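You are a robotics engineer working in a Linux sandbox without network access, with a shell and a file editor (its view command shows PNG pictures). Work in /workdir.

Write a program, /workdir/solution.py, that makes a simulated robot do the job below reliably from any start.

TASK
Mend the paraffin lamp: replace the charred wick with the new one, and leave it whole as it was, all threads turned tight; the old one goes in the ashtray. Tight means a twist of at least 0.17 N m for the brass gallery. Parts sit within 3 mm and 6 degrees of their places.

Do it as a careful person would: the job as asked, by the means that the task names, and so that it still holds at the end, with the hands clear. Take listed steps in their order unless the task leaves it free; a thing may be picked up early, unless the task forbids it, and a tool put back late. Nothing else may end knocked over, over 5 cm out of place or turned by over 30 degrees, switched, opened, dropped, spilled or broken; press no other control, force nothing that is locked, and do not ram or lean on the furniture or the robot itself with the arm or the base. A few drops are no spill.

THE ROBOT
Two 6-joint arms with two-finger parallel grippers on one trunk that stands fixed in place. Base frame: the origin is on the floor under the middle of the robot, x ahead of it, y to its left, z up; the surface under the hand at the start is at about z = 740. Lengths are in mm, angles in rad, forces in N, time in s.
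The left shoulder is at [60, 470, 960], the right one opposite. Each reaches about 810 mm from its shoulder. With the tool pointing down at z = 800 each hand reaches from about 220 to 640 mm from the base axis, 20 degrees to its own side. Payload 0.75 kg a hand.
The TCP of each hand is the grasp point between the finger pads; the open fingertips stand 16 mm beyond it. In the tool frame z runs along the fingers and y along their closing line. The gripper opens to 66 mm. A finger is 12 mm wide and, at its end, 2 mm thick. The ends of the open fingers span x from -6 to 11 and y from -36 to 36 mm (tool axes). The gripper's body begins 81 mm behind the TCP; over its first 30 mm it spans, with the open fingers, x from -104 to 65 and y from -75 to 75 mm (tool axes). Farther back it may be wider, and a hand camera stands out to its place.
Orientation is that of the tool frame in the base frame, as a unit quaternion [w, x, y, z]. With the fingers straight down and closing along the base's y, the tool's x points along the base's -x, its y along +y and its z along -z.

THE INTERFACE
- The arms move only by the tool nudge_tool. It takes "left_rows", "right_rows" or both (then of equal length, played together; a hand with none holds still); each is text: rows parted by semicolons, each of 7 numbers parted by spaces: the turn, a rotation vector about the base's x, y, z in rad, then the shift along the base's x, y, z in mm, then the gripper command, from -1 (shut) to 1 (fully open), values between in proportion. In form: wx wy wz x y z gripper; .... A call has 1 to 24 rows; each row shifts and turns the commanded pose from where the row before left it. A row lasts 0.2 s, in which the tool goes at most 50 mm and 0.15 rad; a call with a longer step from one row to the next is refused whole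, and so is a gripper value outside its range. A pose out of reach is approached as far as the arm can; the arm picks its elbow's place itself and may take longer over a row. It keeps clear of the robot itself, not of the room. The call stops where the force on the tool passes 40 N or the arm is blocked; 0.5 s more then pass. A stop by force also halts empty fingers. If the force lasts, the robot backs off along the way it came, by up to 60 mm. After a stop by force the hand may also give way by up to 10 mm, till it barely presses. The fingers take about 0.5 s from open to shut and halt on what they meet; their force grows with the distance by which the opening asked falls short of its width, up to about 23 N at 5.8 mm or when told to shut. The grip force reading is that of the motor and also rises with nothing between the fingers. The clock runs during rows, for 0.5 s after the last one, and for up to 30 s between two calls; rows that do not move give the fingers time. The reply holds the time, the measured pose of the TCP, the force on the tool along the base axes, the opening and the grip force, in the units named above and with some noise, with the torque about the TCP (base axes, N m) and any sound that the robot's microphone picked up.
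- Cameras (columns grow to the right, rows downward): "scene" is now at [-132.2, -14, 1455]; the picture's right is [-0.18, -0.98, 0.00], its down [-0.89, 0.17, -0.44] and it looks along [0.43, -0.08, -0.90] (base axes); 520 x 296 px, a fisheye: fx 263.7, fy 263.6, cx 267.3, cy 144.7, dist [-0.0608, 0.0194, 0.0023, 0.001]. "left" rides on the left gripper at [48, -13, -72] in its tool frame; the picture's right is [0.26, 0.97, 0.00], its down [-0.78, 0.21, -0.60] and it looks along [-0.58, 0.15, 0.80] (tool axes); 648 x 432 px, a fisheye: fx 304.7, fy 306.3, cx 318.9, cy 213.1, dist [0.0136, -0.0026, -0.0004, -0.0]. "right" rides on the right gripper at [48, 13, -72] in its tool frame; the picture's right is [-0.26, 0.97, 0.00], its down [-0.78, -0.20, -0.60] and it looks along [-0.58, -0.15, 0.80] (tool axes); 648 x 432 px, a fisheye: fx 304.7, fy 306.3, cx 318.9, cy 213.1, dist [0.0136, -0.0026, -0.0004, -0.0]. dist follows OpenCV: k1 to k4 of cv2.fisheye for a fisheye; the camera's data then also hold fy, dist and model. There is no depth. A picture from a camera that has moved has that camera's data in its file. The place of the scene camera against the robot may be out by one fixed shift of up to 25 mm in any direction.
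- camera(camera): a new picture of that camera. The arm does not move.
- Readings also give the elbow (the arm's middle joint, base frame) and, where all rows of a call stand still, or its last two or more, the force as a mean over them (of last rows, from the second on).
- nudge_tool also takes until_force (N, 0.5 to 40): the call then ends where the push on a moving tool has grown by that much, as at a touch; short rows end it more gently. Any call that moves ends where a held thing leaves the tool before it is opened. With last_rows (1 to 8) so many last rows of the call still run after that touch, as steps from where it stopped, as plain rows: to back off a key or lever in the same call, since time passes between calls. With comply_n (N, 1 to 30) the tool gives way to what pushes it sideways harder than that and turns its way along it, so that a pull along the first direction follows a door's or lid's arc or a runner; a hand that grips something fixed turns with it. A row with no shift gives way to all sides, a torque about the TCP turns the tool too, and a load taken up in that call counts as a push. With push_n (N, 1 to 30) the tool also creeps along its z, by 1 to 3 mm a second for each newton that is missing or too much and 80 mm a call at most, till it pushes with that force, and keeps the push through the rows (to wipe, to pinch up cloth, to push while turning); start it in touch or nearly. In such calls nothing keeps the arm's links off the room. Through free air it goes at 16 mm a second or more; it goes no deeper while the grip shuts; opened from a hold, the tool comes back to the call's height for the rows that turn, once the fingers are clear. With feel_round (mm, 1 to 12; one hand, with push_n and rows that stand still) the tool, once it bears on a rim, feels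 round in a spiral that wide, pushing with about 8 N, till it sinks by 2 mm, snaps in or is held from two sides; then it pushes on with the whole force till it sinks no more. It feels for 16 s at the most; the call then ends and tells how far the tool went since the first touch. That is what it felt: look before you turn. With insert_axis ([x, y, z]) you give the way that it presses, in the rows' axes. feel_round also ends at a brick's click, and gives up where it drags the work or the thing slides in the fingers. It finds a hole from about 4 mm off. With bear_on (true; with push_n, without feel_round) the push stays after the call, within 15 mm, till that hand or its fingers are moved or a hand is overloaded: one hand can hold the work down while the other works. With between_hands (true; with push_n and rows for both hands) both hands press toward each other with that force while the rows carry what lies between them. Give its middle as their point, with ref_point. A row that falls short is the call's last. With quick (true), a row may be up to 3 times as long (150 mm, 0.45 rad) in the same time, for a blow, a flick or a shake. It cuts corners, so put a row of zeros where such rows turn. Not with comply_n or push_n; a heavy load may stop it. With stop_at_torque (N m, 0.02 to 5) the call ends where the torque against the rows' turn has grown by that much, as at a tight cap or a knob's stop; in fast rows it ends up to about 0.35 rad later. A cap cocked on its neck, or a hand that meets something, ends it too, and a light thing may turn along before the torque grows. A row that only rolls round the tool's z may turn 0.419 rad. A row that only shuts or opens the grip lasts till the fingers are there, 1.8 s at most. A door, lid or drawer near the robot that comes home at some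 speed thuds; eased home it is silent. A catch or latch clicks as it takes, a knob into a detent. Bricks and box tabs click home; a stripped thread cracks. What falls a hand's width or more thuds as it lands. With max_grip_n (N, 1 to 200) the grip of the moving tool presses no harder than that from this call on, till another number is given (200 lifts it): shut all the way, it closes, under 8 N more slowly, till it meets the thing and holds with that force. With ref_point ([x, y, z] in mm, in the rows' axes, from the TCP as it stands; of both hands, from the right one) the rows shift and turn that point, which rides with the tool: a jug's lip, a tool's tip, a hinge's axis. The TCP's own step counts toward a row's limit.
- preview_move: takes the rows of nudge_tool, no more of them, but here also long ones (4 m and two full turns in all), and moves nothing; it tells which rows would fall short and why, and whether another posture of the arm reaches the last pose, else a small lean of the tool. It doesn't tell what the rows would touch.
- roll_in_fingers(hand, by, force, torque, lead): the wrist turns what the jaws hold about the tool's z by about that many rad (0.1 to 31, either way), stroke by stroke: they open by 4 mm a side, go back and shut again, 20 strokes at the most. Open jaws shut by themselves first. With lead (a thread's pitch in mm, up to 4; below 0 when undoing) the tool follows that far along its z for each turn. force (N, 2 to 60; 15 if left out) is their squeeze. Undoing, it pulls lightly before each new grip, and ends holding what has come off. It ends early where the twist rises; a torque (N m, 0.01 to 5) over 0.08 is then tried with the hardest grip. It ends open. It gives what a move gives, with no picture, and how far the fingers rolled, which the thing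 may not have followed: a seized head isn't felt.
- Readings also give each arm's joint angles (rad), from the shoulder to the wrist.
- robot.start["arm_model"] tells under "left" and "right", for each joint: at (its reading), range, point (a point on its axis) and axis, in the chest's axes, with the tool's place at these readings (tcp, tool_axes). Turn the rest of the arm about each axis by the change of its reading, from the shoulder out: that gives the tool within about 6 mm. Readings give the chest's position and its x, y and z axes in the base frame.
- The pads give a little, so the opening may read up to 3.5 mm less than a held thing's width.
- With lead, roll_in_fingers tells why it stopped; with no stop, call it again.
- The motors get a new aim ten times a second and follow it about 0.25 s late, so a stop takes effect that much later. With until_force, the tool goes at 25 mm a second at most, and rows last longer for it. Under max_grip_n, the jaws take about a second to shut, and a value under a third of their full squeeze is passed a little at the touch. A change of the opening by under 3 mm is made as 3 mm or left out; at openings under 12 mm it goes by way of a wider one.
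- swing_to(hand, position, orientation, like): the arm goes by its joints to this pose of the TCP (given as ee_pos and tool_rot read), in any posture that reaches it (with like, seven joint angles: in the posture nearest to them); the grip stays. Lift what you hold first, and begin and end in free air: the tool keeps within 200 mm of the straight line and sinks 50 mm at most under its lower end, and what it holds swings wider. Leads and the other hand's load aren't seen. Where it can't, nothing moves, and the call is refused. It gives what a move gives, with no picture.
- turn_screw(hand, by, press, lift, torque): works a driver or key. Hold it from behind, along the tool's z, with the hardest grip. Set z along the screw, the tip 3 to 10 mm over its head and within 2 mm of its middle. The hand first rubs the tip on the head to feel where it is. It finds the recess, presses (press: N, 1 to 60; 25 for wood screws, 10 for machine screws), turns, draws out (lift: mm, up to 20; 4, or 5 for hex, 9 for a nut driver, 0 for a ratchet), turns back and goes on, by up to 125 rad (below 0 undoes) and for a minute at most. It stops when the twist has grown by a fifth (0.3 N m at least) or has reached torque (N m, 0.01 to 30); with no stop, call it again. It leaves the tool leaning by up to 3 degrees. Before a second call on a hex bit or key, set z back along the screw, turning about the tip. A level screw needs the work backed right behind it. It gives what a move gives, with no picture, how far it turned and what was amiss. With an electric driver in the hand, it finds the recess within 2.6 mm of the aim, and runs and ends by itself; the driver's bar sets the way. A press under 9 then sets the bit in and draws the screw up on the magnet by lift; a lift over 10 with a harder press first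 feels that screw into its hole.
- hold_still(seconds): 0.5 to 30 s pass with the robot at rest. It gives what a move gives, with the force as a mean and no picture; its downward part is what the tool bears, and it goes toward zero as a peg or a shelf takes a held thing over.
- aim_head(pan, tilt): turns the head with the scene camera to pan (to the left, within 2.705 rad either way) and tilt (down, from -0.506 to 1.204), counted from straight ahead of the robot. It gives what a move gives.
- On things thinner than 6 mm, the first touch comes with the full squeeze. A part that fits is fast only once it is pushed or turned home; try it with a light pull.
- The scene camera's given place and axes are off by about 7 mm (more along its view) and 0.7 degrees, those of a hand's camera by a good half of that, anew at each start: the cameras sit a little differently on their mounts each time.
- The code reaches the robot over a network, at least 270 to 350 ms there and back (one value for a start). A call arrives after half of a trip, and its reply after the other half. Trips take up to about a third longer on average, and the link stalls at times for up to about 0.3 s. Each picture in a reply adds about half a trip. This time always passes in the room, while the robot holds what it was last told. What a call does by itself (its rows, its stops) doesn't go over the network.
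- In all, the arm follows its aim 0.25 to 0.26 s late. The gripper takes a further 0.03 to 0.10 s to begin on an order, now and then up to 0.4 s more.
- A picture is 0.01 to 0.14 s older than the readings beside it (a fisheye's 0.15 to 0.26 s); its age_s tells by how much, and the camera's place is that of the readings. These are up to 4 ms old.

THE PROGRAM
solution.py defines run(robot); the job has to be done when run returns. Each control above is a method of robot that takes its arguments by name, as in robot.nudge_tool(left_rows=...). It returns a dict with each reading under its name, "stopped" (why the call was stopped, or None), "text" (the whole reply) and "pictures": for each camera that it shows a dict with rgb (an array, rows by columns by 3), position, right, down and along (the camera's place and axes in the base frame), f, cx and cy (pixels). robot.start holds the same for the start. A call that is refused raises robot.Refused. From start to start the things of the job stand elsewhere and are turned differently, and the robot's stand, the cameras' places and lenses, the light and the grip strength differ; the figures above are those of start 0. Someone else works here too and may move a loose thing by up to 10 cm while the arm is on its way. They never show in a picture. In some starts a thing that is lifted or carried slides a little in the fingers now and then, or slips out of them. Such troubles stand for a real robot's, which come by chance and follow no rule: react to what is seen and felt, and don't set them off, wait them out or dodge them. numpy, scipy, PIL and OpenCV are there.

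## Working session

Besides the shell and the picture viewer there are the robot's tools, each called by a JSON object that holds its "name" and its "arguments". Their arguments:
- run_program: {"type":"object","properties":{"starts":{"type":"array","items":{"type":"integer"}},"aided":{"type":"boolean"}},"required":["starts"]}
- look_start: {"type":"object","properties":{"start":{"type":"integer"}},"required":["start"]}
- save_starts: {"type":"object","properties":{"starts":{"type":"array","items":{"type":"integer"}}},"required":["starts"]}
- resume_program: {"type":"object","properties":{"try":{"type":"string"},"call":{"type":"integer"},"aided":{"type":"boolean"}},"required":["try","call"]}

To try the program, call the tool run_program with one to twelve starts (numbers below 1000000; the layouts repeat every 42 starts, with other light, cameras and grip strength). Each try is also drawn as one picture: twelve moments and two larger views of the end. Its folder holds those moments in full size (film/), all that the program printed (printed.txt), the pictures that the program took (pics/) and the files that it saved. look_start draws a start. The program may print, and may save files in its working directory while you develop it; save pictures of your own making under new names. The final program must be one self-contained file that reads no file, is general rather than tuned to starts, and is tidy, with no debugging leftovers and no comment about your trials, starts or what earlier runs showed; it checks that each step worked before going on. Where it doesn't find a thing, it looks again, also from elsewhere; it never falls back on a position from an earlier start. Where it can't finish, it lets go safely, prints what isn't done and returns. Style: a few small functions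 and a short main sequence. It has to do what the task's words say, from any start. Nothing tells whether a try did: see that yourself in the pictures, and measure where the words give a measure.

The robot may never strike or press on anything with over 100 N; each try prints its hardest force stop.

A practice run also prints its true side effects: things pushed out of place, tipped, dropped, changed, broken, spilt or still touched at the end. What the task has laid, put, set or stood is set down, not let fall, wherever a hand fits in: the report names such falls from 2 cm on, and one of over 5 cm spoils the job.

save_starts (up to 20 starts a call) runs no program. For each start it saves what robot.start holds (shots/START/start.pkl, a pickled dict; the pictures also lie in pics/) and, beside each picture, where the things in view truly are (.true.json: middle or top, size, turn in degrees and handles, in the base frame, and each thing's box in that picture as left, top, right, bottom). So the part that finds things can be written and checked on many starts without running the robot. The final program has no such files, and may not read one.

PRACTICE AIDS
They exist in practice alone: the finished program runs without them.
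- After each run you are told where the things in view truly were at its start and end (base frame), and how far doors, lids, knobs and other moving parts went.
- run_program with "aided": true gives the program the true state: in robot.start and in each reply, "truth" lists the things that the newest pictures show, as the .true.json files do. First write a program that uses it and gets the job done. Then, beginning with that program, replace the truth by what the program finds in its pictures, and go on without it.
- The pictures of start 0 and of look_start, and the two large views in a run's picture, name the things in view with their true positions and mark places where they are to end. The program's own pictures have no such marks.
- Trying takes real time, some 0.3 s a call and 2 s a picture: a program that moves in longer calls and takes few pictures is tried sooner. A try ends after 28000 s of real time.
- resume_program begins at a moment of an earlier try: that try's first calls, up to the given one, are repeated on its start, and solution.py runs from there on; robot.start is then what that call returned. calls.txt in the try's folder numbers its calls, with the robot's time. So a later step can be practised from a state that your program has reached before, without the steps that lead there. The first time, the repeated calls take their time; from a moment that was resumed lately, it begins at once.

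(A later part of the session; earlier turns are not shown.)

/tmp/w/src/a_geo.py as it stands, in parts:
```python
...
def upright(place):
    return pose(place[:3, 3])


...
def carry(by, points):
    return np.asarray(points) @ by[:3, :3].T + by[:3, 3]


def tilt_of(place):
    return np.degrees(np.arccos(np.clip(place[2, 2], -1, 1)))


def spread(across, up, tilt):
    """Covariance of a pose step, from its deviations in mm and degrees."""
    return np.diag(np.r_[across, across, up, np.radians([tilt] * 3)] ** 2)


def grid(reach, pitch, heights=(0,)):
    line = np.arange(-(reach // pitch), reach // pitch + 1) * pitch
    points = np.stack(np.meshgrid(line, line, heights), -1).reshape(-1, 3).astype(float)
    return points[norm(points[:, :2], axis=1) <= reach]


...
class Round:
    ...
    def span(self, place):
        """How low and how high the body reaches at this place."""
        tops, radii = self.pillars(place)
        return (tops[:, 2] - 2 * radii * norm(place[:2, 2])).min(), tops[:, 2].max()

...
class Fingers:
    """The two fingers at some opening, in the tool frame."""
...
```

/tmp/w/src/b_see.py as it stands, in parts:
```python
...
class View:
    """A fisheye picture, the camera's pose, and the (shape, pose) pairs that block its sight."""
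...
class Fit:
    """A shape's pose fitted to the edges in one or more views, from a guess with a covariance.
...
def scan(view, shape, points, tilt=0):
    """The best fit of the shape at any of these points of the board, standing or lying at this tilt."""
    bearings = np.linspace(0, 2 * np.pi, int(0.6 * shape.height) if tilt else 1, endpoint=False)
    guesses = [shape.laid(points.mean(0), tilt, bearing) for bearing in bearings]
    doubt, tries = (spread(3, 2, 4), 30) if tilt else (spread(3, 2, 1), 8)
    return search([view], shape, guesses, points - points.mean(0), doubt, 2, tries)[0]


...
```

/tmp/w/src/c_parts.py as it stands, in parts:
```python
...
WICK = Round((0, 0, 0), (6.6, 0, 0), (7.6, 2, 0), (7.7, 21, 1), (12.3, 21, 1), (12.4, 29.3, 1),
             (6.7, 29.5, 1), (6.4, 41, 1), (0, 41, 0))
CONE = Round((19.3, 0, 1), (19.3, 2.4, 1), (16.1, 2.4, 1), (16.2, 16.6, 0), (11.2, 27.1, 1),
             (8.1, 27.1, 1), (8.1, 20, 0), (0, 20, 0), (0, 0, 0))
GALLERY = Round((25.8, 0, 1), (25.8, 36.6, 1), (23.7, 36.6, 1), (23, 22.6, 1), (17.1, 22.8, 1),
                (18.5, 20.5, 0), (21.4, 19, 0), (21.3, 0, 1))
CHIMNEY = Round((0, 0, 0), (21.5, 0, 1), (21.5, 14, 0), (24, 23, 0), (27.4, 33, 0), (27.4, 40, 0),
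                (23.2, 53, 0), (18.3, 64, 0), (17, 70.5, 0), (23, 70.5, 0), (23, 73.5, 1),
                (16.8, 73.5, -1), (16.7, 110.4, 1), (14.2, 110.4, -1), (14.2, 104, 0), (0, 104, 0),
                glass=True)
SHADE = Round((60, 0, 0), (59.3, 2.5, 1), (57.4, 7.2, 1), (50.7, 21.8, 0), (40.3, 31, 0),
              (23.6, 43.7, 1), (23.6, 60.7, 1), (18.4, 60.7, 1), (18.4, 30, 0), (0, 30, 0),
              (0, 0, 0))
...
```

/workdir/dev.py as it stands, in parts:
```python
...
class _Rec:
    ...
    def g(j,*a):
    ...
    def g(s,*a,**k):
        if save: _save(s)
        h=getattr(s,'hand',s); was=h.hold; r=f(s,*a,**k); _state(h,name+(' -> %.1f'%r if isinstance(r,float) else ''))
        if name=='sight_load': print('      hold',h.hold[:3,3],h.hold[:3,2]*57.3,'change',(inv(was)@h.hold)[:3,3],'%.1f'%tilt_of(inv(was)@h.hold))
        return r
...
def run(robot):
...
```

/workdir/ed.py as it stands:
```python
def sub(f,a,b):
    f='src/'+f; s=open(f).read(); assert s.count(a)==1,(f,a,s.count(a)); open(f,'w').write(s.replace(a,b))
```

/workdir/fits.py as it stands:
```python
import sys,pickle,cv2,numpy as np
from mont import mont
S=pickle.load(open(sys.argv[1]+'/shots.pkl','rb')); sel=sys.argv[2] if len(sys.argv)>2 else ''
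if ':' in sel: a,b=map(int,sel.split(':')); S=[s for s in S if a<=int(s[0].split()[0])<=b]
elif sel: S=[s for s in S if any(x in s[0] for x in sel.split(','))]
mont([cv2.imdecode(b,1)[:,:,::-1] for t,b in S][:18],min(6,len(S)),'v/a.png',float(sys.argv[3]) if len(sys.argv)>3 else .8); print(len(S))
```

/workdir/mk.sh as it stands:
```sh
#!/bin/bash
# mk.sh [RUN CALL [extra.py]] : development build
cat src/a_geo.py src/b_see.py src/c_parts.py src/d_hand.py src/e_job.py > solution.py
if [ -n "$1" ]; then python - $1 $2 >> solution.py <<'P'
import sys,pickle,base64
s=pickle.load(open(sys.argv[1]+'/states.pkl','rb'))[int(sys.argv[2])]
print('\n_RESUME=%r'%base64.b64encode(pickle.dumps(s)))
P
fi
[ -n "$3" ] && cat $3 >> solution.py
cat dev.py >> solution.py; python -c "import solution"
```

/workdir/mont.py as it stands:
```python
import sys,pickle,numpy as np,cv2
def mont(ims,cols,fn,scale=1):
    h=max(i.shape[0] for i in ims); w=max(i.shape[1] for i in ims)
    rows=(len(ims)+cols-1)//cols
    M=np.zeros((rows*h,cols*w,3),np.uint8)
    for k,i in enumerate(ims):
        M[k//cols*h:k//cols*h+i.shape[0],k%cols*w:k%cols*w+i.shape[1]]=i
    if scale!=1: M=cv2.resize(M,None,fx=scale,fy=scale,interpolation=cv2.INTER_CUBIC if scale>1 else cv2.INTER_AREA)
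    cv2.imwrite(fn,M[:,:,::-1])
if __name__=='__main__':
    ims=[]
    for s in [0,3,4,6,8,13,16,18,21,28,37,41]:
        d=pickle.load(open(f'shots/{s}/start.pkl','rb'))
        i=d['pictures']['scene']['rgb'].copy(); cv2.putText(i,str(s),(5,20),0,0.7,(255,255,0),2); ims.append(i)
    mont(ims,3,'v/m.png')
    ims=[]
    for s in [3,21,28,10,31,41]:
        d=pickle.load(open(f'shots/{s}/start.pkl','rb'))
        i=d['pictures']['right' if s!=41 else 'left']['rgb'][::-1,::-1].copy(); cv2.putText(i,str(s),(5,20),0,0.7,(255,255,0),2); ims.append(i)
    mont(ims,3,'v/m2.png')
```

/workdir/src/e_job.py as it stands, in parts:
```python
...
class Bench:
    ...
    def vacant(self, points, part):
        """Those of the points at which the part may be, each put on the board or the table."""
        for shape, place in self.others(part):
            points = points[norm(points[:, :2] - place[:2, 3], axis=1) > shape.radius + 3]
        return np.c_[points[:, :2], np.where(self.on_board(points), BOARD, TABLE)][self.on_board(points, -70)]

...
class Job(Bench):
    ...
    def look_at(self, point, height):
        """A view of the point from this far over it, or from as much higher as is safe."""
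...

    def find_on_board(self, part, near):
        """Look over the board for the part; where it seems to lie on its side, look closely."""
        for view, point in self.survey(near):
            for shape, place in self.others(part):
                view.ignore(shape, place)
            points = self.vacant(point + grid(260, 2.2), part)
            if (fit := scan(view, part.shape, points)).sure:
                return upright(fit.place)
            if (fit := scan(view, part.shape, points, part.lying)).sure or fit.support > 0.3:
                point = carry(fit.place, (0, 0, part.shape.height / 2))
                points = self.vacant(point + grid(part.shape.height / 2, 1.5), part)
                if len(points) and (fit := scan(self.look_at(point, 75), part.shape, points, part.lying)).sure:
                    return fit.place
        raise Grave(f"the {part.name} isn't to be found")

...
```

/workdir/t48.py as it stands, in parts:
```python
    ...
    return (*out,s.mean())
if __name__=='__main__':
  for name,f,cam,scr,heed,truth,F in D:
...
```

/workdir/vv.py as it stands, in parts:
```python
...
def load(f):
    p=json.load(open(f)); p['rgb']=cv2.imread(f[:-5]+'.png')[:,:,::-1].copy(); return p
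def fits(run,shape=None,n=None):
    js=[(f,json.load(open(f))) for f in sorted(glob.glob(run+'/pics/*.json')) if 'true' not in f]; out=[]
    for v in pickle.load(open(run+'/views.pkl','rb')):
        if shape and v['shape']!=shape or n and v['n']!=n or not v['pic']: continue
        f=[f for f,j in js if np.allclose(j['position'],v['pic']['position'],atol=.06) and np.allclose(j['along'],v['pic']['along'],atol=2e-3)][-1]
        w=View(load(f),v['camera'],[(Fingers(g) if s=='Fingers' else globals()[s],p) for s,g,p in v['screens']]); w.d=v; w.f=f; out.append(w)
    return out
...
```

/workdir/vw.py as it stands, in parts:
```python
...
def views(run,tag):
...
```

View /workdir/v/a.png

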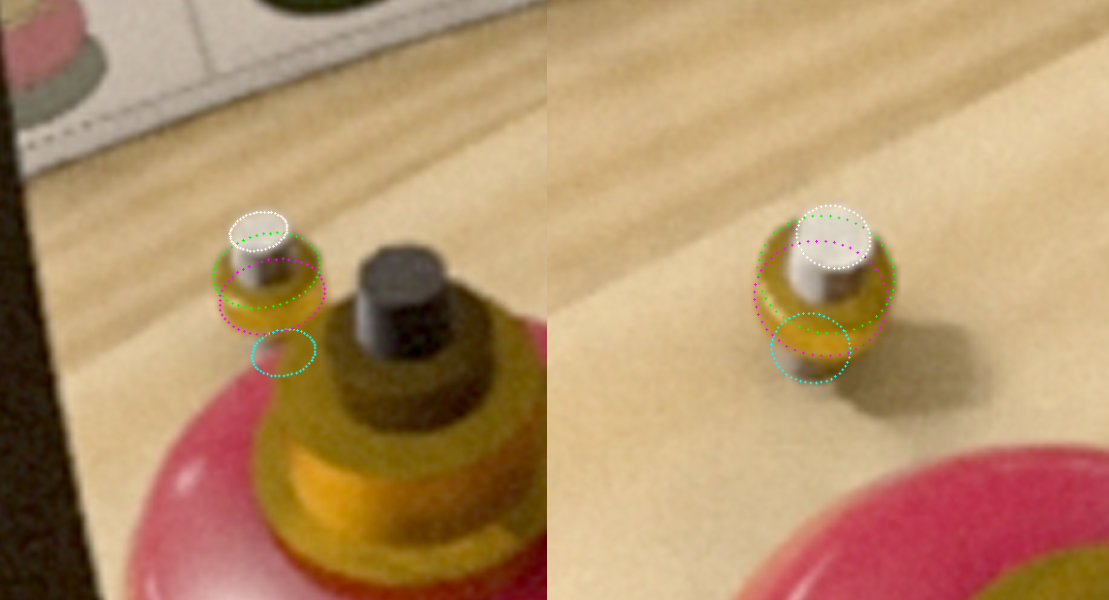

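```bash
cd /workdir && cat > t61.py <<'E'
from vv import *
from multiprocessing import Pool
LY=dict(WICK=76,CONE=102,GALLERY=90,CHIMNEY=97.5,SHADE=125)
def one(run):
    out=[]
    try: V=fits(run)
    except Exception as e: return []
    for w in V:
        d=w.d
        if d['shape'] not in LY or tilt_of(d['guesses'][0])<60 or d['nshifts']>6000 or len(d['guesses'])<12 or abs(tilt_of(d['guesses'][0])-LY[d['shape']])>.01 or abs(tilt_of(d['guesses'][3])-LY[d['shape']])>.01: continue
        S=globals()[d['shape']]; c=carry(d['place'],(0,0,S.height/2)); z=749 if S.span(d['place'])[0]>744 else 740
        f=scan(w,S,np.r_[c[:2],z]+grid(45,1.5)); g=Fit([w],S,d['place'],spread(3,2,4),1.5)
        out.append('%s %d %s lying %.2f %s n %d | upright %.2f %s n %d'%(run[5:],d['n'],d['shape'],d['support'],g.sure,g.count,f.support,f.sure,f.count))
    return out
if __name__=='__main__':
    with Pool(8) as p: R=sum(p.map(one,sorted(glob.glob('runs/03[3-6]_start*'))),[])
    for s in LY:
        for r in R:
            if ' '+s+' ' in r: print(r)
E
nproc; time python t61.py > t61.txt; wc -l t61.txt; awk '{k=$3" "$6" up"$12; n[k]++; if(!(k in lo)||$5<lo[k])lo[k]=$5; if($5>hi[k])hi[k]=$5; if($11>uh[k])uh[k]=$11} END{for(k in n)print k,n[k],"lying",lo[k],hi[k],"upright max",uh[k]}' t61.txt | sort; awk '$12=="True"' t61.txt | head -50
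```

```text
Shell command timed out.
Tool interaction exceeded 880.0 seconds.
```

```bash

```

```text
(no output)
```

```bash
cd /workdir && pkill -f t61.py; nproc; uptime; free -g | head -2; head -20 t57.py | cut -c1-160; ls -d runs/03[3-6]_start* | wc -l
```

```text
2
 07:41:32 up 21:56,  0 users,  load average: 0.77, 5.97, 5.50
               total        used        free      shared  buff/cache   available
Mem:               3           0           3           0           0           3
from t19 import *
import collections
which=sys.argv[1]; rng=np.random.default_rng(int(sys.argv[2])); C=collections.Counter(); t0=time.time()
lean=lambda H: int(round(np.degrees(np.arctan2(-H[0,2],-H[2,2]))))
for s in range(int(sys.argv[2])%2,42,2):
  for rep in range(2):
    j=layout(s); home=j.new_wick.place[:3,3].copy()
    for p in j.covers: p.place=pose(j.site+p.spot)
    j.screwed=False; j.old_wick.place=j.ashtray_floor()
    if which=='chimney': j.stack=[j.new_wick,*j.covers[:2]]; p=j.covers[2]
    else: j.stack=[]; p=j.new_wick
    j.set_lamp(j.lamp); p.place=None; S=p.shape
    while True:
        a,b=rng.uniform(0,6.3,2); e=np.array([np.cos(a),np.sin(a),0])
        c=home+rng.uniform(40,100)*e if S is WICK else j.site+np.array(p.spot)*rng.uniform(.2,1)+rng.uniform(0,90)*e
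        u=np.array([np.cos(b),np.sin(b),0]); line=c+np.outer(np.linspace(-.5,.5,7),u*S.height)
        if j.on_board(line,10).all() and j.is_clear(line+(0,0,10),S.radius+1): break
    p.place=S.laid(c,p.lying,b); h=j.hand; log=[]; ok=False
    try:
        for k in range(4):
37
```

```bash
cd /workdir && cat > t61.py <<'E'
from vv import *
LY=dict(WICK=76,CONE=102,GALLERY=90,CHIMNEY=97.5,SHADE=125)
def close(run):
    js=None
    for d in pickle.load(open(run+'/views.pkl','rb')):
        if d['shape'] not in LY or not d['pic'] or d['nshifts']>6000 or len(d['guesses'])<12: continue
        if any(abs(tilt_of(g)-LY[d['shape']])>.01 for g in d['guesses'][:5]): continue
        js=js or [(f,json.load(open(f))) for f in sorted(glob.glob(run+'/pics/*.json')) if 'true' not in f]
        f=[f for f,j in js if np.allclose(j['position'],d['pic']['position'],atol=.06) and np.allclose(j['along'],d['pic']['along'],atol=2e-3)][-1]
        w=View(load(f),d['camera'],[(Fingers(g) if s=='Fingers' else globals()[s],p) for s,g,p in d['screens']]); w.d=d; yield w
if __name__=='__main__':
  for run in sorted(glob.glob(sys.argv[1])):
    try: V=list(close(run))
    except Exception as e: print(run,e); continue
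    for w in V:
        d=w.d; S=globals()[d['shape']]; c=carry(d['place'],(0,0,S.height/2)); z=749 if S.span(d['place'])[0]>744 else 740
        f=scan(w,S,np.r_[c[:2],z]+grid(45,1.5)); g=Fit([w],S,d['place'],spread(3,2,4),1.5)
        print('%s %d %s lying %.2f %s n %d | upright %.2f %s n %d'%(run[5:],d['n'],d['shape'],d['support'],g.sure,g.count,f.support,f.sure,f.count),flush=True)
E
time timeout 400 python t61.py 'runs/03[56]_start*' > t61.txt; wc -l t61.txt; awk '{k=$3" "$6" up"$12; n[k]++; if(!(k in lo)||$5<lo[k])lo[k]=$5; if($5>hi[k])hi[k]=$5; if($11>uh[k])uh[k]=$11} END{for(k in n)print k,n[k],"lying",lo[k],hi[k],"upright max",uh[k]}' t61.txt | sort; awk '$12=="True"' t61.txt | head -50
```

```text
143 t61.txt
CHIMNEY False upFalse 2 lying 0.14 0.14 upright max 0.09
CHIMNEY True upFalse 63 lying 0.33 0.71 upright max 0.22
WICK False upFalse 22 lying 0.14 0.38 upright max 0.40
WICK False upTrue 2 lying 0.42 0.45 upright max 0.68
WICK True upFalse 54 lying 0.41 0.81 upright max 0.38
035_start28 152 WICK lying 0.42 False n 91 | upright 0.66 True n 88
036_start28 146 WICK lying 0.45 False n 90 | upright 0.68 True n 85
real	0m53.855s
user	0m52.289s
sys	0m0.928s
```

```bash
cd /workdir && python - <<'E'
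from ed import sub
sub('e_job.py','''    def find_on_board(self, part, near):
''','''    def look_closely(self, part, point):
        """How the part stands or lies at about this point of the board, or None."""
        view = self.look_at(point, 75)
        for tilt, reach in ((0, 45), (part.lying, part.shape.height / 2)):
            points = self.vacant(point + grid(reach, 1.5), part)
            if len(points) and (fit := scan(view, part.shape, points, tilt)).sure:
                return fit.place if tilt else upright(fit.place)
        return None

    def find_on_board(self, part, near):
''')
sub('e_job.py','''                point = carry(fit.place, (0, 0, part.shape.height / 2))
                points = self.vacant(point + grid(part.shape.height / 2, 1.5), part)
                if len(points) and (fit := scan(self.look_at(point, 75), part.shape, points, part.lying)).sure:
                    return fit.place
''','''                if (place := self.look_closely(part, carry(fit.place, (0, 0, part.shape.height / 2)))) is not None:
                    return place
''')
E
timeout 300 python t19.py 0 | tail -15 | cut -c1-200; ./mk.sh
```

```text
27 [420. 230.] [-139. -178.] [ -90. -260.]  0.4s
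28 [420.  30.] [ 96. -27.] [ -90. -260.] char 45/-0.3 char 45/0.0 char 45/0.0 new  35/-0.9 new  35/0.0 gall 8/0.0 gall 8/0.0 shad 25/-0.4 shad 25/0.0 0.5s
29 [470.  80.] [  24. -131.] [-124. -226.] char 25/0.0 char 25/0.0 char 25/0.0 new  35/0.5 new  35/0.0 gall 8/-0.0 gall 8/-0.0 0.4s
30 [470. 180.] [  -3. -102.] [ -90. -260.] new  15/0.7 0.4s
31 [370.  30.] [-92. -53.] [ -40. -230.] char 45/-0.3 char 45/0.0 char 45/0.0 0.4s
32 [420.  80.] [ -25. -178.] [ -90. -260.] char 35/0.0 char 35/0.0 char 35/0.0 new  25/0.0 new  25/0.0 0.4s
33 [470.  80.] [-150. -144.] [ -90. -260.] char 45/-0.3 char 45/0.0 char 45/-0.5 gall 8/0.0 gall 8/0.0 shad 25/-0.4 shad 25/0.0 0.4s
34 [370.  80.] [   5. -132.] [ -40. -243.] char 35/-0.1 char 35/0.0 char 35/0.0 0.4s
35 [470.  80.] [-141.  -88.] [  20. -184.] char 45/-0.3 char 45/0.0 char 45/0.0 gall 8/-0.0 gall 8/0.0 shad 25/-0.4 shad 25/0.0 0.4s
36 [470. 130.] [   2. -150.] [-112. -229.]  0.4s
37 [520. 130.] [  11. -109.] [ -55. -245.] char 35/0.0 char 35/0.0 char 35/0.0 new  25/0.7 new  25/0.0 gall 8/0.0 gall 8/0.0 chim 20/0.0 chim 20/0.0 shad 25/-0.3 shad 25/0.0 0.4s
38 [370. 180.] [  20. -105.] [ -45. -229.] new  15/0.2 0.4s
39 [470. 130.] [-106. -104.] [ -26. -227.] char 35/0.0 char 35/0.0 char 35/0.0 0.4s
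40 [470. 180.] [ -88. -115.] [-128. -203.]  0.4s
41 [420. 230.] [ -50. -105.] [ -90. -260.] new  15/-0.4 0.4s
```

{"name": "run_program", "arguments": {"starts": [28,4,13,16,26,29,35,37,70,33,21,24], "aided": true}}

```text
start 28: the program ran to its end; ended at 667 s after 424 calls; force stops 0; side effects: none; picture: runs/037_start28/film.png
truly, at the start (base frame, mm): glass chimney middle [420.0, 30.0, 903.0], turned -90.0 degrees; opal shade middle [420.0, 30.0, 915.0], turned -90.0 degrees; brass gallery middle [420.0, 30.0, 843.0], turned -90.0 degrees; dish top [330.0, -230.0, 753.0], turned -90.0 degrees; lamp font middle [420.0, 30.0, 795.0], turned -90.0 degrees; ashtray middle [330.0, -230.0, 758.0], turned -90.0 degrees; lamp board middle [400.0, 30.0, 756.0], turned -90.0 degrees; lamp leaflet middle [715.0, -63.0, 873.0], turned -103.0 degrees
truly, at the end (base frame, mm): burner cone middle [420.0, 29.0, 854.0], turned -95.0 degrees; glass chimney middle [419.0, 30.0, 903.0], turned -91.0 degrees; opal shade middle [419.0, 31.0, 915.0], turned -88.0 degrees; brass gallery middle [420.0, 30.0, 843.0], turned -31.0 degrees; charred wick middle [323.0, -215.0, 773.0], turned -86.0 degrees; dish top [330.0, -230.0, 753.0], turned -90.0 degrees; ashtray middle [330.0, -230.0, 758.0], turned -90.0 degrees
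real time 1396 cpu 43 sim 667

start 4: the program ran to its end; ended at 751 s after 440 calls; force stops 0; side effects: none; picture: runs/037_start4/film.png
truly, at the start (base frame, mm): glass chimney middle [470.0, 80.0, 903.0], turned -90.0 degrees; opal shade middle [470.0, 80.0, 915.0], turned -90.0 degrees; brass gallery middle [470.0, 80.0, 843.0], turned -90.0 degrees; dish top [386.0, -157.0, 753.0], turned -5.0 degrees; ashtray middle [386.0, -157.0, 758.0], turned -5.0 degrees; lamp font middle [470.0, 80.0, 795.0], turned -90.0 degrees; lamp board middle [450.0, 80.0, 756.0], turned -90.0 degrees
truly, at the end (base frame, mm): glass chimney middle [463.0, 73.0, 903.0], turned -91.0 degrees; opal shade middle [463.0, 73.0, 915.0], turned -91.0 degrees; charred wick middle [375.0, -135.0, 773.0], turned -95.0 degrees; dish top [386.0, -158.0, 753.0], turned -5.0 degrees; ashtray middle [386.0, -158.0, 758.0], turned -5.0 degrees
the cone doesn't sit right
real time 1488 cpu 40 sim 750

start 13: the program ran to its end; ended at 663 s after 426 calls; force stops 0; side effects: none; picture: runs/037_start13/film.png
truly, at the start (base frame, mm): wick middle [458.0, -29.0, 769.0], turned -129.0 degrees; glass chimney middle [470.0, 80.0, 903.0], turned -90.0 degrees; opal shade middle [470.0, 80.0, 915.0], turned -90.0 degrees; brass gallery middle [470.0, 80.0, 843.0], turned -90.0 degrees; dish top [424.0, -162.0, 753.0], turned -65.0 degrees; ashtray middle [424.0, -162.0, 758.0], turned -65.0 degrees; lamp font middle [470.0, 80.0, 795.0], turned -90.0 degrees; lamp board middle [450.0, 80.0, 756.0], turned -90.0 degrees
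truly, at the end (base frame, mm): burner cone middle [467.0, 79.0, 854.0], turned -92.0 degrees; glass chimney middle [468.0, 80.0, 903.0], turned -90.0 degrees; opal shade middle [466.0, 80.0, 915.0], turned -89.0 degrees; brass gallery middle [467.0, 80.0, 843.0], turned 51.0 degrees; charred wick middle [416.0, -145.0, 773.0], turned -89.0 degrees; dish top [424.0, -162.0, 753.0], turned -65.0 degrees; ashtray middle [424.0, -162.0, 758.0], turned -65.0 degrees
the fingers missed the charred wick
real time 1384 cpu 36 sim 663

start 16: the program ran to its end; ended at 649 s after 408 calls; force stops 0; side effects: none; picture: runs/037_start16/film.png
truly, at the start (base frame, mm): wick middle [503.0, -51.0, 769.0], turned 97.0 degrees; glass chimney middle [470.0, 80.0, 903.0], turned -90.0 degrees; opal shade middle [470.0, 80.0, 915.0], turned -90.0 degrees; brass gallery middle [470.0, 80.0, 843.0], turned -90.0 degrees; dish top [350.0, -127.0, 753.0], turned 34.0 degrees; ashtray middle [350.0, -127.0, 758.0], turned 34.0 degrees; lamp font middle [470.0, 80.0, 795.0], turned -90.0 degrees; lamp board middle [450.0, 80.0, 756.0], turned -90.0 degrees
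truly, at the end (base frame, mm): burner cone middle [470.0, 79.0, 854.0], turned -88.0 degrees; glass chimney middle [470.0, 78.0, 903.0], turned -90.0 degrees; opal shade middle [471.0, 77.0, 915.0], turned -92.0 degrees; brass gallery middle [470.0, 80.0, 843.0], turned 40.0 degrees; charred wick middle [342.0, -107.0, 773.0], turned -111.0 degrees; dish top [350.0, -127.0, 753.0], turned 34.0 degrees; ashtray middle [350.0, -127.0, 758.0], turned 34.0 degrees
real time 1324 cpu 35 sim 649

start 26: the program ran to its end; ended at 679 s after 423 calls; force stops 0; side effects: none; picture: runs/037_start26/film.png
truly, at the start (base frame, mm): wick middle [324.0, -4.0, 769.0], turned -122.0 degrees; glass chimney middle [420.0, 30.0, 903.0], turned -90.0 degrees; opal shade middle [420.0, 30.0, 915.0], turned -90.0 degrees; dish top [440.0, -161.0, 753.0], turned -107.0 degrees; lamp font middle [420.0, 30.0, 795.0], turned -90.0 degrees; lamp board middle [400.0, 30.0, 756.0], turned -90.0 degrees; ashtray middle [440.0, -161.0, 758.0], turned -107.0 degrees
truly, at the end (base frame, mm): glass chimney middle [419.0, 33.0, 903.0], turned -91.0 degrees; opal shade middle [418.0, 33.0, 915.0], turned -90.0 degrees; brass gallery middle [418.0, 33.0, 843.0], turned 30.0 degrees; charred wick middle [434.0, -149.0, 773.0], turned -79.0 degrees; dish top [440.0, -161.0, 753.0], turned -107.0 degrees; ashtray middle [440.0, -161.0, 758.0], turned -107.0 degrees
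real time 1390 cpu 32 sim 678

start 29: the program ran to its end; ended at 684 s after 433 calls; force stops 0; side effects: none; picture: runs/037_start29/film.png
truly, at the start (base frame, mm): wick middle [494.0, -51.0, 769.0], turned -80.0 degrees; glass chimney middle [470.0, 80.0, 903.0], turned -90.0 degrees; opal shade middle [470.0, 80.0, 915.0], turned -90.0 degrees; brass gallery middle [470.0, 80.0, 843.0], turned -90.0 degrees; dish top [346.0, -146.0, 753.0], turned -24.0 degrees; lamp font middle [470.0, 80.0, 795.0], turned -90.0 degrees; lamp board middle [450.0, 80.0, 756.0], turned -90.0 degrees; ashtray middle [346.0, -146.0, 758.0], turned -24.0 degrees
truly, at the end (base frame, mm): glass chimney middle [469.0, 79.0, 903.0], turned -90.0 degrees; opal shade middle [468.0, 80.0, 915.0], turned -90.0 degrees; brass gallery middle [469.0, 80.0, 843.0], turned 41.0 degrees; charred wick middle [337.0, -126.0, 773.0], turned -113.0 degrees; dish top [346.0, -146.0, 753.0], turned -24.0 degrees; ashtray middle [346.0, -146.0, 758.0], turned -24.0 degrees
the cone stuck 4 mm over its seat
real time 1454 cpu 34 sim 683

start 35: the program ran to its end; ended at 712 s after 450 calls; force stops 0; side effects: none; picture: runs/037_start35/film.png
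truly, at the start (base frame, mm): wick middle [329.0, -8.0, 769.0], turned -150.0 degrees; glass chimney middle [470.0, 80.0, 903.0], turned -90.0 degrees; opal shade middle [470.0, 80.0, 915.0], turned -90.0 degrees; dish top [490.0, -104.0, 753.0], turned -123.0 degrees; ashtray middle [490.0, -104.0, 758.0], turned -123.0 degrees; lamp font middle [470.0, 80.0, 795.0], turned -90.0 degrees; lamp board middle [450.0, 80.0, 756.0], turned -90.0 degrees
truly, at the end (base frame, mm): glass chimney middle [470.0, 79.0, 903.0], turned -88.0 degrees; opal shade middle [468.0, 79.0, 915.0], turned -68.0 degrees; charred wick middle [481.0, -94.0, 773.0], turned -84.0 degrees; dish top [490.0, -104.0, 753.0], turned -123.0 degrees
the new wick doesn't sit right
real time 1470 cpu 38 sim 712

start 37: the program ran to its end; ended at 641 s after 405 calls; force stops 0; side effects: none; picture: runs/037_start37/film.png
truly, at the start (base frame, mm): wick middle [531.0, 21.0, 769.0], turned -8.0 degrees; glass chimney middle [520.0, 130.0, 903.0], turned -90.0 degrees; opal shade middle [520.0, 130.0, 915.0], turned -90.0 degrees; brass gallery middle [520.0, 130.0, 843.0], turned -90.0 degrees; dish top [465.0, -115.0, 753.0], turned 100.0 degrees; ashtray middle [465.0, -115.0, 758.0], turned 100.0 degrees; lamp font middle [520.0, 130.0, 795.0], turned -90.0 degrees; lamp board middle [500.0, 130.0, 756.0], turned -90.0 degrees
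truly, at the end (base frame, mm): glass chimney middle [519.0, 129.0, 903.0], turned -86.0 degrees; opal shade middle [520.0, 129.0, 915.0], turned -73.0 degrees; brass gallery middle [518.0, 130.0, 843.0], turned 21.0 degrees; charred wick middle [458.0, -106.0, 773.0], turned -91.0 degrees; dish top [465.0, -115.0, 753.0], turned 100.0 degrees; lamp font middle [518.0, 130.0, 795.0], turned -91.0 degrees; ashtray middle [465.0, -115.0, 758.0], turned 100.0 degrees
real time 1320 cpu 34 sim 640

start 70: the program ran to its end; ended at 571 s after 279 calls; force stops 0; side effects: none; picture: runs/037_start70/film.png
truly, at the start (base frame, mm): wick middle [516.0, 3.0, 769.0], turned -143.0 degrees; glass chimney middle [420.0, 30.0, 903.0], turned -90.0 degrees; opal shade middle [420.0, 30.0, 915.0], turned -90.0 degrees; dish top [330.0, -230.0, 753.0], turned -90.0 degrees; lamp font middle [420.0, 30.0, 795.0], turned -90.0 degrees; ashtray middle [330.0, -230.0, 758.0], turned -90.0 degrees; lamp board middle [400.0, 30.0, 756.0], turned -90.0 degrees
truly, at the end (base frame, mm): wick middle [450.0, -40.0, 761.0], turned -121.0 degrees; burner cone middle [475.0, 195.0, 762.0], turned -74.0 degrees; glass chimney middle [490.0, 365.0, 804.0], turned -53.0 degrees; opal shade middle [330.0, 355.0, 779.0], turned -63.0 degrees; brass gallery middle [325.0, 215.0, 767.0], turned 49.0 degrees; charred wick middle [315.0, -248.0, 773.0], turned -133.0 degrees; dish top [330.0, -230.0, 753.0], turned -90.0 degrees; ashtray middle [330.0, -230.0, 758.0], turned -90.0 degrees
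the left hand can't get at [ 320. -216.  753.]
the new wick isn't to be found
the new wick isn't to be found
Stopped, as the new wick isn't to be found.
real time 1023 cpu 105 sim 571

start 33: the program ran to its end; ended at 651 s after 403 calls; force stops 0; side effects: none; picture: runs/037_start33/film.png
truly, at the start (base frame, mm): wick middle [320.0, -64.0, 769.0], turned 63.0 degrees; glass chimney middle [470.0, 80.0, 903.0], turned -90.0 degrees; opal shade middle [470.0, 80.0, 915.0], turned -90.0 degrees; dish top [380.0, -180.0, 753.0], turned -90.0 degrees; ashtray middle [380.0, -180.0, 758.0], turned -90.0 degrees; lamp font middle [470.0, 80.0, 795.0], turned -90.0 degrees; lamp board middle [450.0, 80.0, 756.0], turned -90.0 degrees
truly, at the end (base frame, mm): glass chimney middle [470.0, 79.0, 903.0], turned -89.0 degrees; opal shade middle [471.0, 77.0, 915.0], turned -67.0 degrees; charred wick middle [374.0, -168.0, 773.0], turned -92.0 degrees; dish top [380.0, -180.0, 753.0], turned -90.0 degrees; ashtray middle [380.0, -180.0, 758.0], turned -90.0 degrees
real time 1355 cpu 33 sim 651

start 21: the program ran to its end; ended at 635 s after 404 calls; force stops 0; side effects: none; picture: runs/037_start21/film.png
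truly, at the start (base frame, mm): wick middle [408.0, -24.0, 769.0], turned -111.0 degrees; glass chimney middle [420.0, 130.0, 903.0], turned -90.0 degrees; opal shade middle [420.0, 130.0, 915.0], turned -90.0 degrees; brass gallery middle [420.0, 130.0, 843.0], turned -90.0 degrees; dish top [330.0, -130.0, 753.0], turned -90.0 degrees; lamp font middle [420.0, 130.0, 795.0], turned -90.0 degrees; ashtray middle [330.0, -130.0, 758.0], turned -90.0 degrees; lamp board middle [400.0, 130.0, 756.0], turned -90.0 degrees; lamp leaflet middle [691.0, 146.0, 873.0], turned -91.0 degrees
truly, at the end (base frame, mm): burner cone middle [420.0, 129.0, 854.0], turned -89.0 degrees; glass chimney middle [420.0, 129.0, 903.0], turned -93.0 degrees; opal shade middle [421.0, 130.0, 915.0], turned -92.0 degrees; brass gallery middle [420.0, 130.0, 843.0], turned 53.0 degrees; charred wick middle [318.0, -110.0, 773.0], turned -110.0 degrees; dish top [330.0, -130.0, 753.0], turned -90.0 degrees; lamp font middle [420.0, 130.0, 795.0], turned -90.0 degrees; ashtray middle [330.0, -130.0, 758.0], turned -90.0 degrees; lamp board middle [400.0, 130.0, 756.0], turned -90.0 degrees
real time 1313 cpu 32 sim 635

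start 24: the program ran to its end; ended at 655 s after 401 calls; force stops 0; side effects: none; picture: runs/037_start24/film.png
truly, at the start (base frame, mm): wick middle [288.0, -44.0, 769.0], turned 26.0 degrees; glass chimney middle [420.0, 130.0, 903.0], turned -90.0 degrees; opal shade middle [420.0, 130.0, 915.0], turned -90.0 degrees; brass gallery middle [420.0, 130.0, 843.0], turned -90.0 degrees; dish top [386.0, -116.0, 753.0], turned 21.0 degrees; lamp font middle [420.0, 130.0, 795.0], turned -90.0 degrees; ashtray middle [386.0, -116.0, 758.0], turned 21.0 degrees; lamp board middle [400.0, 130.0, 756.0], turned -90.0 degrees
truly, at the end (base frame, mm): glass chimney middle [421.0, 128.0, 903.0], turned -91.0 degrees; opal shade middle [421.0, 128.0, 915.0], turned -89.0 degrees; brass gallery middle [420.0, 130.0, 843.0], turned 45.0 degrees; charred wick middle [376.0, -95.0, 773.0], turned -107.0 degrees; dish top [386.0, -117.0, 753.0], turned 21.0 degrees; lamp font middle [420.0, 130.0, 795.0], turned -90.0 degrees; ashtray middle [386.0, -117.0, 758.0], turned 21.0 degrees; lamp board middle [400.0, 130.0, 756.0], turned -90.0 degrees
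real time 1332 cpu 43 sim 655
```

```bash
cd /workdir && grep -vE "lower \[|truth (opal|glass|brass|burner)" runs/037_start70/trace.txt | sed -n '/step 6/,$p' | grep -vE "truth charred" | cut -c1-150 | head -90; timeout 200 python fits.py runs/037_start70 WICK
```

```text
== [140] t=243 step 6 attempt charred wick
   [141] travel foot [326.5 -14.4 919.7] z [ -0.2  -0.2 -57.3] j6 -0.033 w 66.0 F [-7.2, 13.4, -3.6] T [-0.08, -0.12, -0.06]
   [142] fit WICK at [ 330.2 -123.7  749.1] d=[-47.  -46.8   2.5] tilt 0.1 sup 0.28/0.24 n 40 (0.4s)
   [142] fit WICK at [ 336.7 -267.3  755.8] d=[ -60.3 -190.4    2.4] tilt 77.1 sup 0.29/0.21 n 68 (4.3s)
   [143] travel foot [319.6  85.  917.4] z [  0.1   0.2 -57.3] j6 -0.021 w 66.0 F [7.9, -10.1, -0.7] T [-0.03, 0.02, -0.05]
   [144] fit WICK at [ 357.6 -188.1  748.6] d=[ -19.7 -215.     2.1] tilt 0.1 sup 0.29/0.25 n 40 (0.4s)
   [144] fit WICK at [553.3 -14.8 755.6] d=[156.1 -41.7   2.2] tilt 77.4 sup 0.49/0.47 n 59 (4.4s)
   [145] travel foot [448.9  75.4 909.8] z [  0.2  -0.3 -57.3] j6 -0.017 w 66.0 F [-13.7, 12.9, -3.1] T [-0.13, -0.03, -0.02]
   [146] fit WICK at [511.9   2.  748.4] d=[-22.2  10.9   2.3] tilt 0.5 sup 0.71/0.38 n 83 (0.2s)
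   [147] travel foot [292.8 -36.5 916.3] z [ -0.    0.1 -57.3] j6 -0.024 w 66.0 F [-7.2, 14.8, -4.0] T [-0.12, -0.04, -0.09]
   [148] blue [ 323.3 -228.8  749. ]
   [149] travel foot [413.1  23.9 881.6] z [ 14.4 -38.1 -40.3] j6 -1.223 w 42.0 F [1.1, -2.0, 1.3] T [0.01, 0.02, 0.07]
   [150] fit WITH_WICK at [415.7  27.4 748.7] d=[ 0.5 -1.2 -2.2] tilt 0.6 sup 0.52/0.50 n 386 (0.5s)
   [150] travel foot [413.1  23.9 881.6] z [ 14.4 -38.1 -40.3] j6 -1.223 w 42.0 F [1.1, -2.0, 1.3] T [0.01, 0.02, 0.07]
   [158] lower -> -1.9 foot [417.5  24.6 844.9] z [ 15.6 -37.9 -40. ] j6 -1.503 w 42.0 F [-1.2, 1.8, 0.1] T [0.04, -0.07, 0.03]
   [158] straddle foot [417.5  24.6 844.9] z [ 15.6 -37.9 -40. ] j6 -1.503 w 42.0 F [-1.2, 1.8, 0.1] T [0.04, -0.07, 0.03]
      [159] truth lamp font [420.0, 30.0, 795.0] yaw -91.0 tilt 0 foot 749.0
   [159] shut_on foot [417.1  22.6 847.7] z [ 15.9 -38.1 -39.7] j6 -1.506 w 23.6 F [-0.9, -0.8, 0.8] T [-0.06, -0.05, -0.03]
   [162] travel foot [ 314.  -207.7  799. ] z [ 14.1 -38.  -40.5] j6 -0.026 w 23.6 F [-5.9, 14.4, 1.2] T [-0.17, -0.06, 0.0]
   [163] fit WICK at [ 315.2 -205.9  800.3] d=[1.1 1.9 1.4] tilt 2.8 sup 0.64/0.00 n 233 (0.2s)
   [163] sight_load foot [ 315.2 -205.9  800.3] z [ 14.1 -38.  -40.5] j6 -0.026 w 23.6 F [-5.9, 14.4, 1.2] T [-0.17, -0.06, 0.0]
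      hold [24.6  1.7 30.2] [-39.8  -2.8 -41.1] change [-1.3  1.7  1.4] 2.9
   [163] blue [ 328.3 -238.8  749. ]
   [164] travel foot [ 321.2 -216.2  792. ] z [ 12.6 -37.9 -41.1] j6 -0.051 w 23.6 F [-7.2, 17.6, 0.7] T [-0.14, -0.06, 0.0]
the left hand can't get at [ 320. -216.  753.]
   [166] travel foot [301.9  -0.4 773.9] z [  5.  -39.6 -41.1] j6 -1.932 w 23.6 F [-3.6, 3.9, 0.3] T [0.01, -0.07, 0.06]
   [167] fit WICK at [301.8  -1.4 773.6] d=[-0.  -1.  -0.3] tilt 0.5 sup 0.64/0.00 n 226 (0.2s)
   [167] sight_load foot [301.8  -1.4 773.6] z [  5.  -39.6 -41.1] j6 -1.932 w 23.6 F [-3.6, 3.9, 0.3] T [0.01, -0.07, 0.06]
      hold [24.1  1.5 31.1] [-39.5  -2.2 -41.4] change [ 1.  -0.2 -0.3] 0.7
   [167] travel foot [301.8  -1.4 773.6] z [  5.  -39.6 -41.1] j6 -1.932 w 23.6 F [-3.6, 3.9, 0.3] T [0.01, -0.07, 0.06]
   [176] lower -> 0.7 foot [300.4  -2.4 750.4] z [  4.3 -39.7 -41.1] j6 -2.138 w 23.6 F [-2.6, 4.1, 4.1] T [-0.06, -0.03, 0.01]
   [179] fit WICK at [299.6  -0.3 750.5] d=[-0.8  2.1  0.1] tilt 1.2 sup 0.64/0.00 n 217 (0.2s)
   [179] fit WICK at [299.6  -0.5 750.5] d=[-0.8  1.9  0.1] tilt 1.5 sup 0.65/0.54 n 217 (0.2s)
   [179] park foot [299.9  -5.1 810.8] z [  4.3 -39.4 -41.4] j6 -1.850 w 41.7 F [1.5, -1.7, -3.7] T [-0.05, 0.05, -0.05]
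   [189] fit Fingers at [ 4.6  3.8 -3.3] d=[ 4.6  3.8 -3.3] tilt 0.3 sup 0.93/0.00 n 424 (0.4s)
   [189] fit FONT at [424.9  33.9 752.9] d=[9.3 6.5 4.2] tilt 1.8 sup 0.71/0.00 n 336 (1.1s)
   [189] fit FONT at [426.2  32.8 750.7] d=[10.5  5.4  2. ] tilt 1.7 sup 0.69/0.00 n 333 (1.1s)
   [189] fit FONT at [427.   32.  747.9] d=[11.4  4.6 -0.7] tilt 1.7 sup 0.78/0.00 n 327 (1.1s)
   [189] fit FONT at [422.9  35.7 752.7] d=[7.2 8.3 4. ] tilt 1.6 sup 0.75/0.00 n 339 (1.1s)
cal right off [0. 0. 0. 0. 0. 0.] mount [-4.4 -3.4  3.3  0.2 -0.1  0.1] lamp [415.5  29.  747. ] n 4 cost 3.3
   [191] travel foot [300.4   2.2 809.6] z [  6.8  13.5 -55.3] j6 0.012 w 42.0 F [-2.1, -3.5, 0.4] T [0.08, -0.14, 0.1]
   [192] fit WICK at [301.6   0.7 751.5] d=[2.  1.2 1. ] tilt 0.6 sup 0.78/0.00 n 170 (0.1s)
   [192] travel foot [300.4   2.2 809.6] z [  6.8  13.5 -55.3] j6 0.012 w 42.0 F [-2.1, -3.5, 0.4] T [0.08, -0.14, 0.1]
   [198] lower -> 0.7 foot [302.2   1.5 777. ] z [  7.2  13.2 -55.3] j6 0.012 w 42.0 F [-1.1, -2.9, -0.5] T [-0.11, 0.09, -0.01]
   [198] straddle foot [302.2   1.5 777. ] z [  7.2  13.2 -55.3] j6 0.012 w 42.0 F [-1.1, -2.9, -0.5] T [-0.11, 0.09, -0.01]
   [199] shut_on foot [302.5   1.4 777. ] z [  7.3  13.2 -55.3] j6 0.012 w 23.5 F [-1.6, -1.8, 0.2] T [-0.1, 0.06, -0.03]
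   [202] travel foot [ 308.9 -254.4  797.2] z [ 11.2   9.7 -55.3] j6 0.024 w 23.5 F [-0.9, -1.4, -1.4] T [-0.02, 0.01, 0.03]
   [203] fit WICK at [ 309.3 -253.4  795.3] d=[ 0.4  1.  -1.9] tilt 1.6 sup 0.63/0.00 n 197 (0.1s)
   [203] sight_load foot [ 309.3 -253.4  795.3] z [ 11.2   9.7 -55.3] j6 0.024 w 23.5 F [-0.9, -1.4, -1.4] T [-0.02, 0.01, 0.03]
      hold [10.3  0.5 41.2] [-14.7  -1.6 -55.4] change [ 0.9  0.5 -1.9] 1.6
   [203] blue None
   [204] travel foot [ 274.2 -284.9  895.4] z [  0.4   0.3 -57.3] j6 0.012 w 23.5 F [1.8, 1.5, -0.2] T [0.06, 0.06, 0.07]
   [205] blue None
   [206] travel foot [ 280.9 -197.7  890.4] z [ -0.3  -0.3 -57.3] j6 0.010 w 23.5 F [1.6, 2.1, -0.4] T [-0.02, 0.05, 0.07]
   [207] blue [ 329.3 -233.8  749. ]
   [208] travel foot [ 306.5 -250.9  793.5] z [ 11.8   8.6 -55.4] j6 0.094 w 23.5 F [-1.6, -0.2, -0.6] T [-0.13, 0.06, -0.03]
   [217] lower -> 0.6 foot [ 311.5 -249.1  753.7] z [ 12.8   9.  -55.1] j6 0.150 w 23.5 F [-1.9, 0.9, -0.3] T [-0.1, 0.03, -0.02]
   [220] fit WICK at [ 311.1 -250.2  753.5] d=[-0.4 -1.2 -0.2] tilt 0.4 sup 0.77/0.00 n 165 (0.1s)
   [220] fit WICK at [ 311.1 -250.4  753.5] d=[-0.4 -1.3 -0.2] tilt 0.7 sup 0.77/0.51 n 165 (0.1s)
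   [220] throw_away foot [ 313.7 -247.4  820.7] z [ 13.    9.  -55.1] j6 0.105 w 42.5 F [3.5, 1.8, -1.7] T [-0.03, 0.0, 0.07]
== [220] t=394 step 7 attempt new wick
      [223] truth wick [450.0, -40.0, 761.0] yaw -121.0 tilt 74 foot 742.0
   [225] travel foot [513.9  -1.2 808. ] z [ -3.9 -32.9 -46.8] j6 -1.297 w 41.7 F [12.8, -10.0, -4.2] T [0.01, 0.04, -0.14]
   [226] fit WICK at [511.2  -1.2 752.3] d=[-0.7 -3.2  3.9] tilt 0.0 sup 0.00/0.00 n 208 (0.1s)
   [226] fit WICK at [619.7 -76.3 748.8] d=[107.8 -78.3   0.4] tilt 0.0 sup 0.25/0.23 n 79 (0.2s)
   [228] travel foot [449.9  64.7 908.5] z [ -0.2   0.5 -57.3] j6 -0.014 w 41.7 F [15.7, -15.0, 1.6] T [0.14, 0.07, 0.02]
   [229] fit WICK at [454.5 177.1 749.2] d=[ -6.4 176.3   2.4] tilt 0.0 sup 0.14/0.00 n 40 (0.3s)
   [229] fit WICK at [613.7 -92.7 746.9] d=[133.  -93.5  -6.7] tilt 76.9 sup 0.35/0.33 n 73 (3.5s)
   [230] travel foot [462.5  76.4 874.9] z [ -0.1   0.3 -57.3] j6 -0.023 w 41.7 F [12.8, -11.6, -1.5] T [0.13, 0.04, -0.02]
   [231] fit WICK at [ 607.7 -110.1  739.5] d=[ 12.3 -37.3  -0.5] tilt 0.0 sup 0.28/0.27 n 77 (0.2s)
   [231] fit WICK at [610.5 -90.5 747. ] d=[-15.1 -17.7   0.1] tilt 75.3 sup 0.32/0.31 n 82 (0.5s)
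   [232] travel foot [460.5 146.7 920.9] z [  0.    0.1 -57.3] j6 -0.019 w 41.7 F [2.1, 1.1, -2.5] T [0.05, 0.09, -0.11]
   [233] fit WICK at [452.1 180.2 749. ] d=[-9.4 76.7  2.2] tilt 0.1 sup 0.13/0.00 n 41 (0.3s)
   [233] fit WICK at [549.7 -35.5 746.9] d=[  68.4 -139.1   -6.7] tilt 76.0 sup 0.01/0.01 n 40 (3.5s)
   [234] travel foot [406.   30.6 929.7] z [  0.4  -0.9 -57.3] j6 -0.028 w 41.7 F [-9.9, 10.7, -1.8] T [-0.02, 0.08, -0.08]
   [235] fit WICK at [ 286.2 -190.4  748.9] d=[-181.2  -92.7    2.2] tilt 0.0 sup 0.21/0.19 n 40 (0.3s)
   [235] fit WICK at [ 251.5 -176.7  755.4] d=[-235.7  -79.     1.8] tilt 77.5 sup 0.32/0.31 n 62 (3.5s)
   [236] travel foot [233.1 -68.8 858.3] z [ -0.1   0.2 -57.3] j6 -0.023 w 41.7 F [1.0, 1.6, -0.3] T [-0.04, -0.08, -0.09]
   [237] fit WICK at [ 251.5 -220.2  749.2] d=[-12.1 -37.7   2.3] tilt 0.0 sup 0.22/0.21 n 99 (0.2s)
   [237] fit WICK at [ 244.5 -201.2  755.9] d=[-44.3 -14.6   0. ] tilt 77.2 sup 0.33/0.27 n 93 (0.5s)
   [238] travel foot [343.2   4.8 916.5] z [ -0.2   0.4 -57.3] j6 -0.021 w 41.7 F [3.1, -2.3, -0.9] T [0.07, 0.13, -0.12]
   [239] fit WICK at [421.3 -38.7 748.6] d=[27.  28.1  2.3] tilt 0.1 sup 0.42/0.33 n 45 (0.4s)
   [239] fit WICK at [269.9 -17.7 755.8] d=[-144.2   49.1    2.6] tilt 75.7 sup 0.30/0.25 n 82 (4.2s)
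   [240] travel foot [295.7 -33.5 927.4] z [  0.3  -0.7 -57.3] j6 -0.016 w 41.7 F [-6.2, 11.6, -1.7] T [0.13, 0.04, -0.02]
   [241] fit WICK at [412.7 -69.  749. ] d=[ 18.1 149.8   3.8] tilt 0.0 sup 0.00/0.00 n 40 (0.3s)
   [241] fit WICK at [ 600.6 -233.6  746.4] d=[186.1 -14.8  -5.7] tilt 77.4 sup 0.43/0.40 n 42 (4.1s)
   [242] travel foot [391.7  18.7 882.7] z [ -0.    0.1 -57.3] j6 -0.023 w 41.7 F [0.7, -1.6, 1.2] T [0.02, 0.04, -0.01]
   [243] fit WICK at [ 610.1 -264.4  740.2] d=[ 25.9 -13.7   0.2] tilt 0.0 sup 0.28/0.26 n 57 (0.2s)
   [243] fit WICK at [ 599.2 -233.9  746.8] d=[-11.   16.8  -0.1] tilt 75.0 sup 0.40/0.39 n 62 (0.5s)
   [244] travel foot [344.4 128.8 918.3] z [  0.1  -0.  -57.3] j6 -0.024 w 41.7 F [7.6, -8.2, -2.0] T [-0.05, -0.1, -0.06]
62
```

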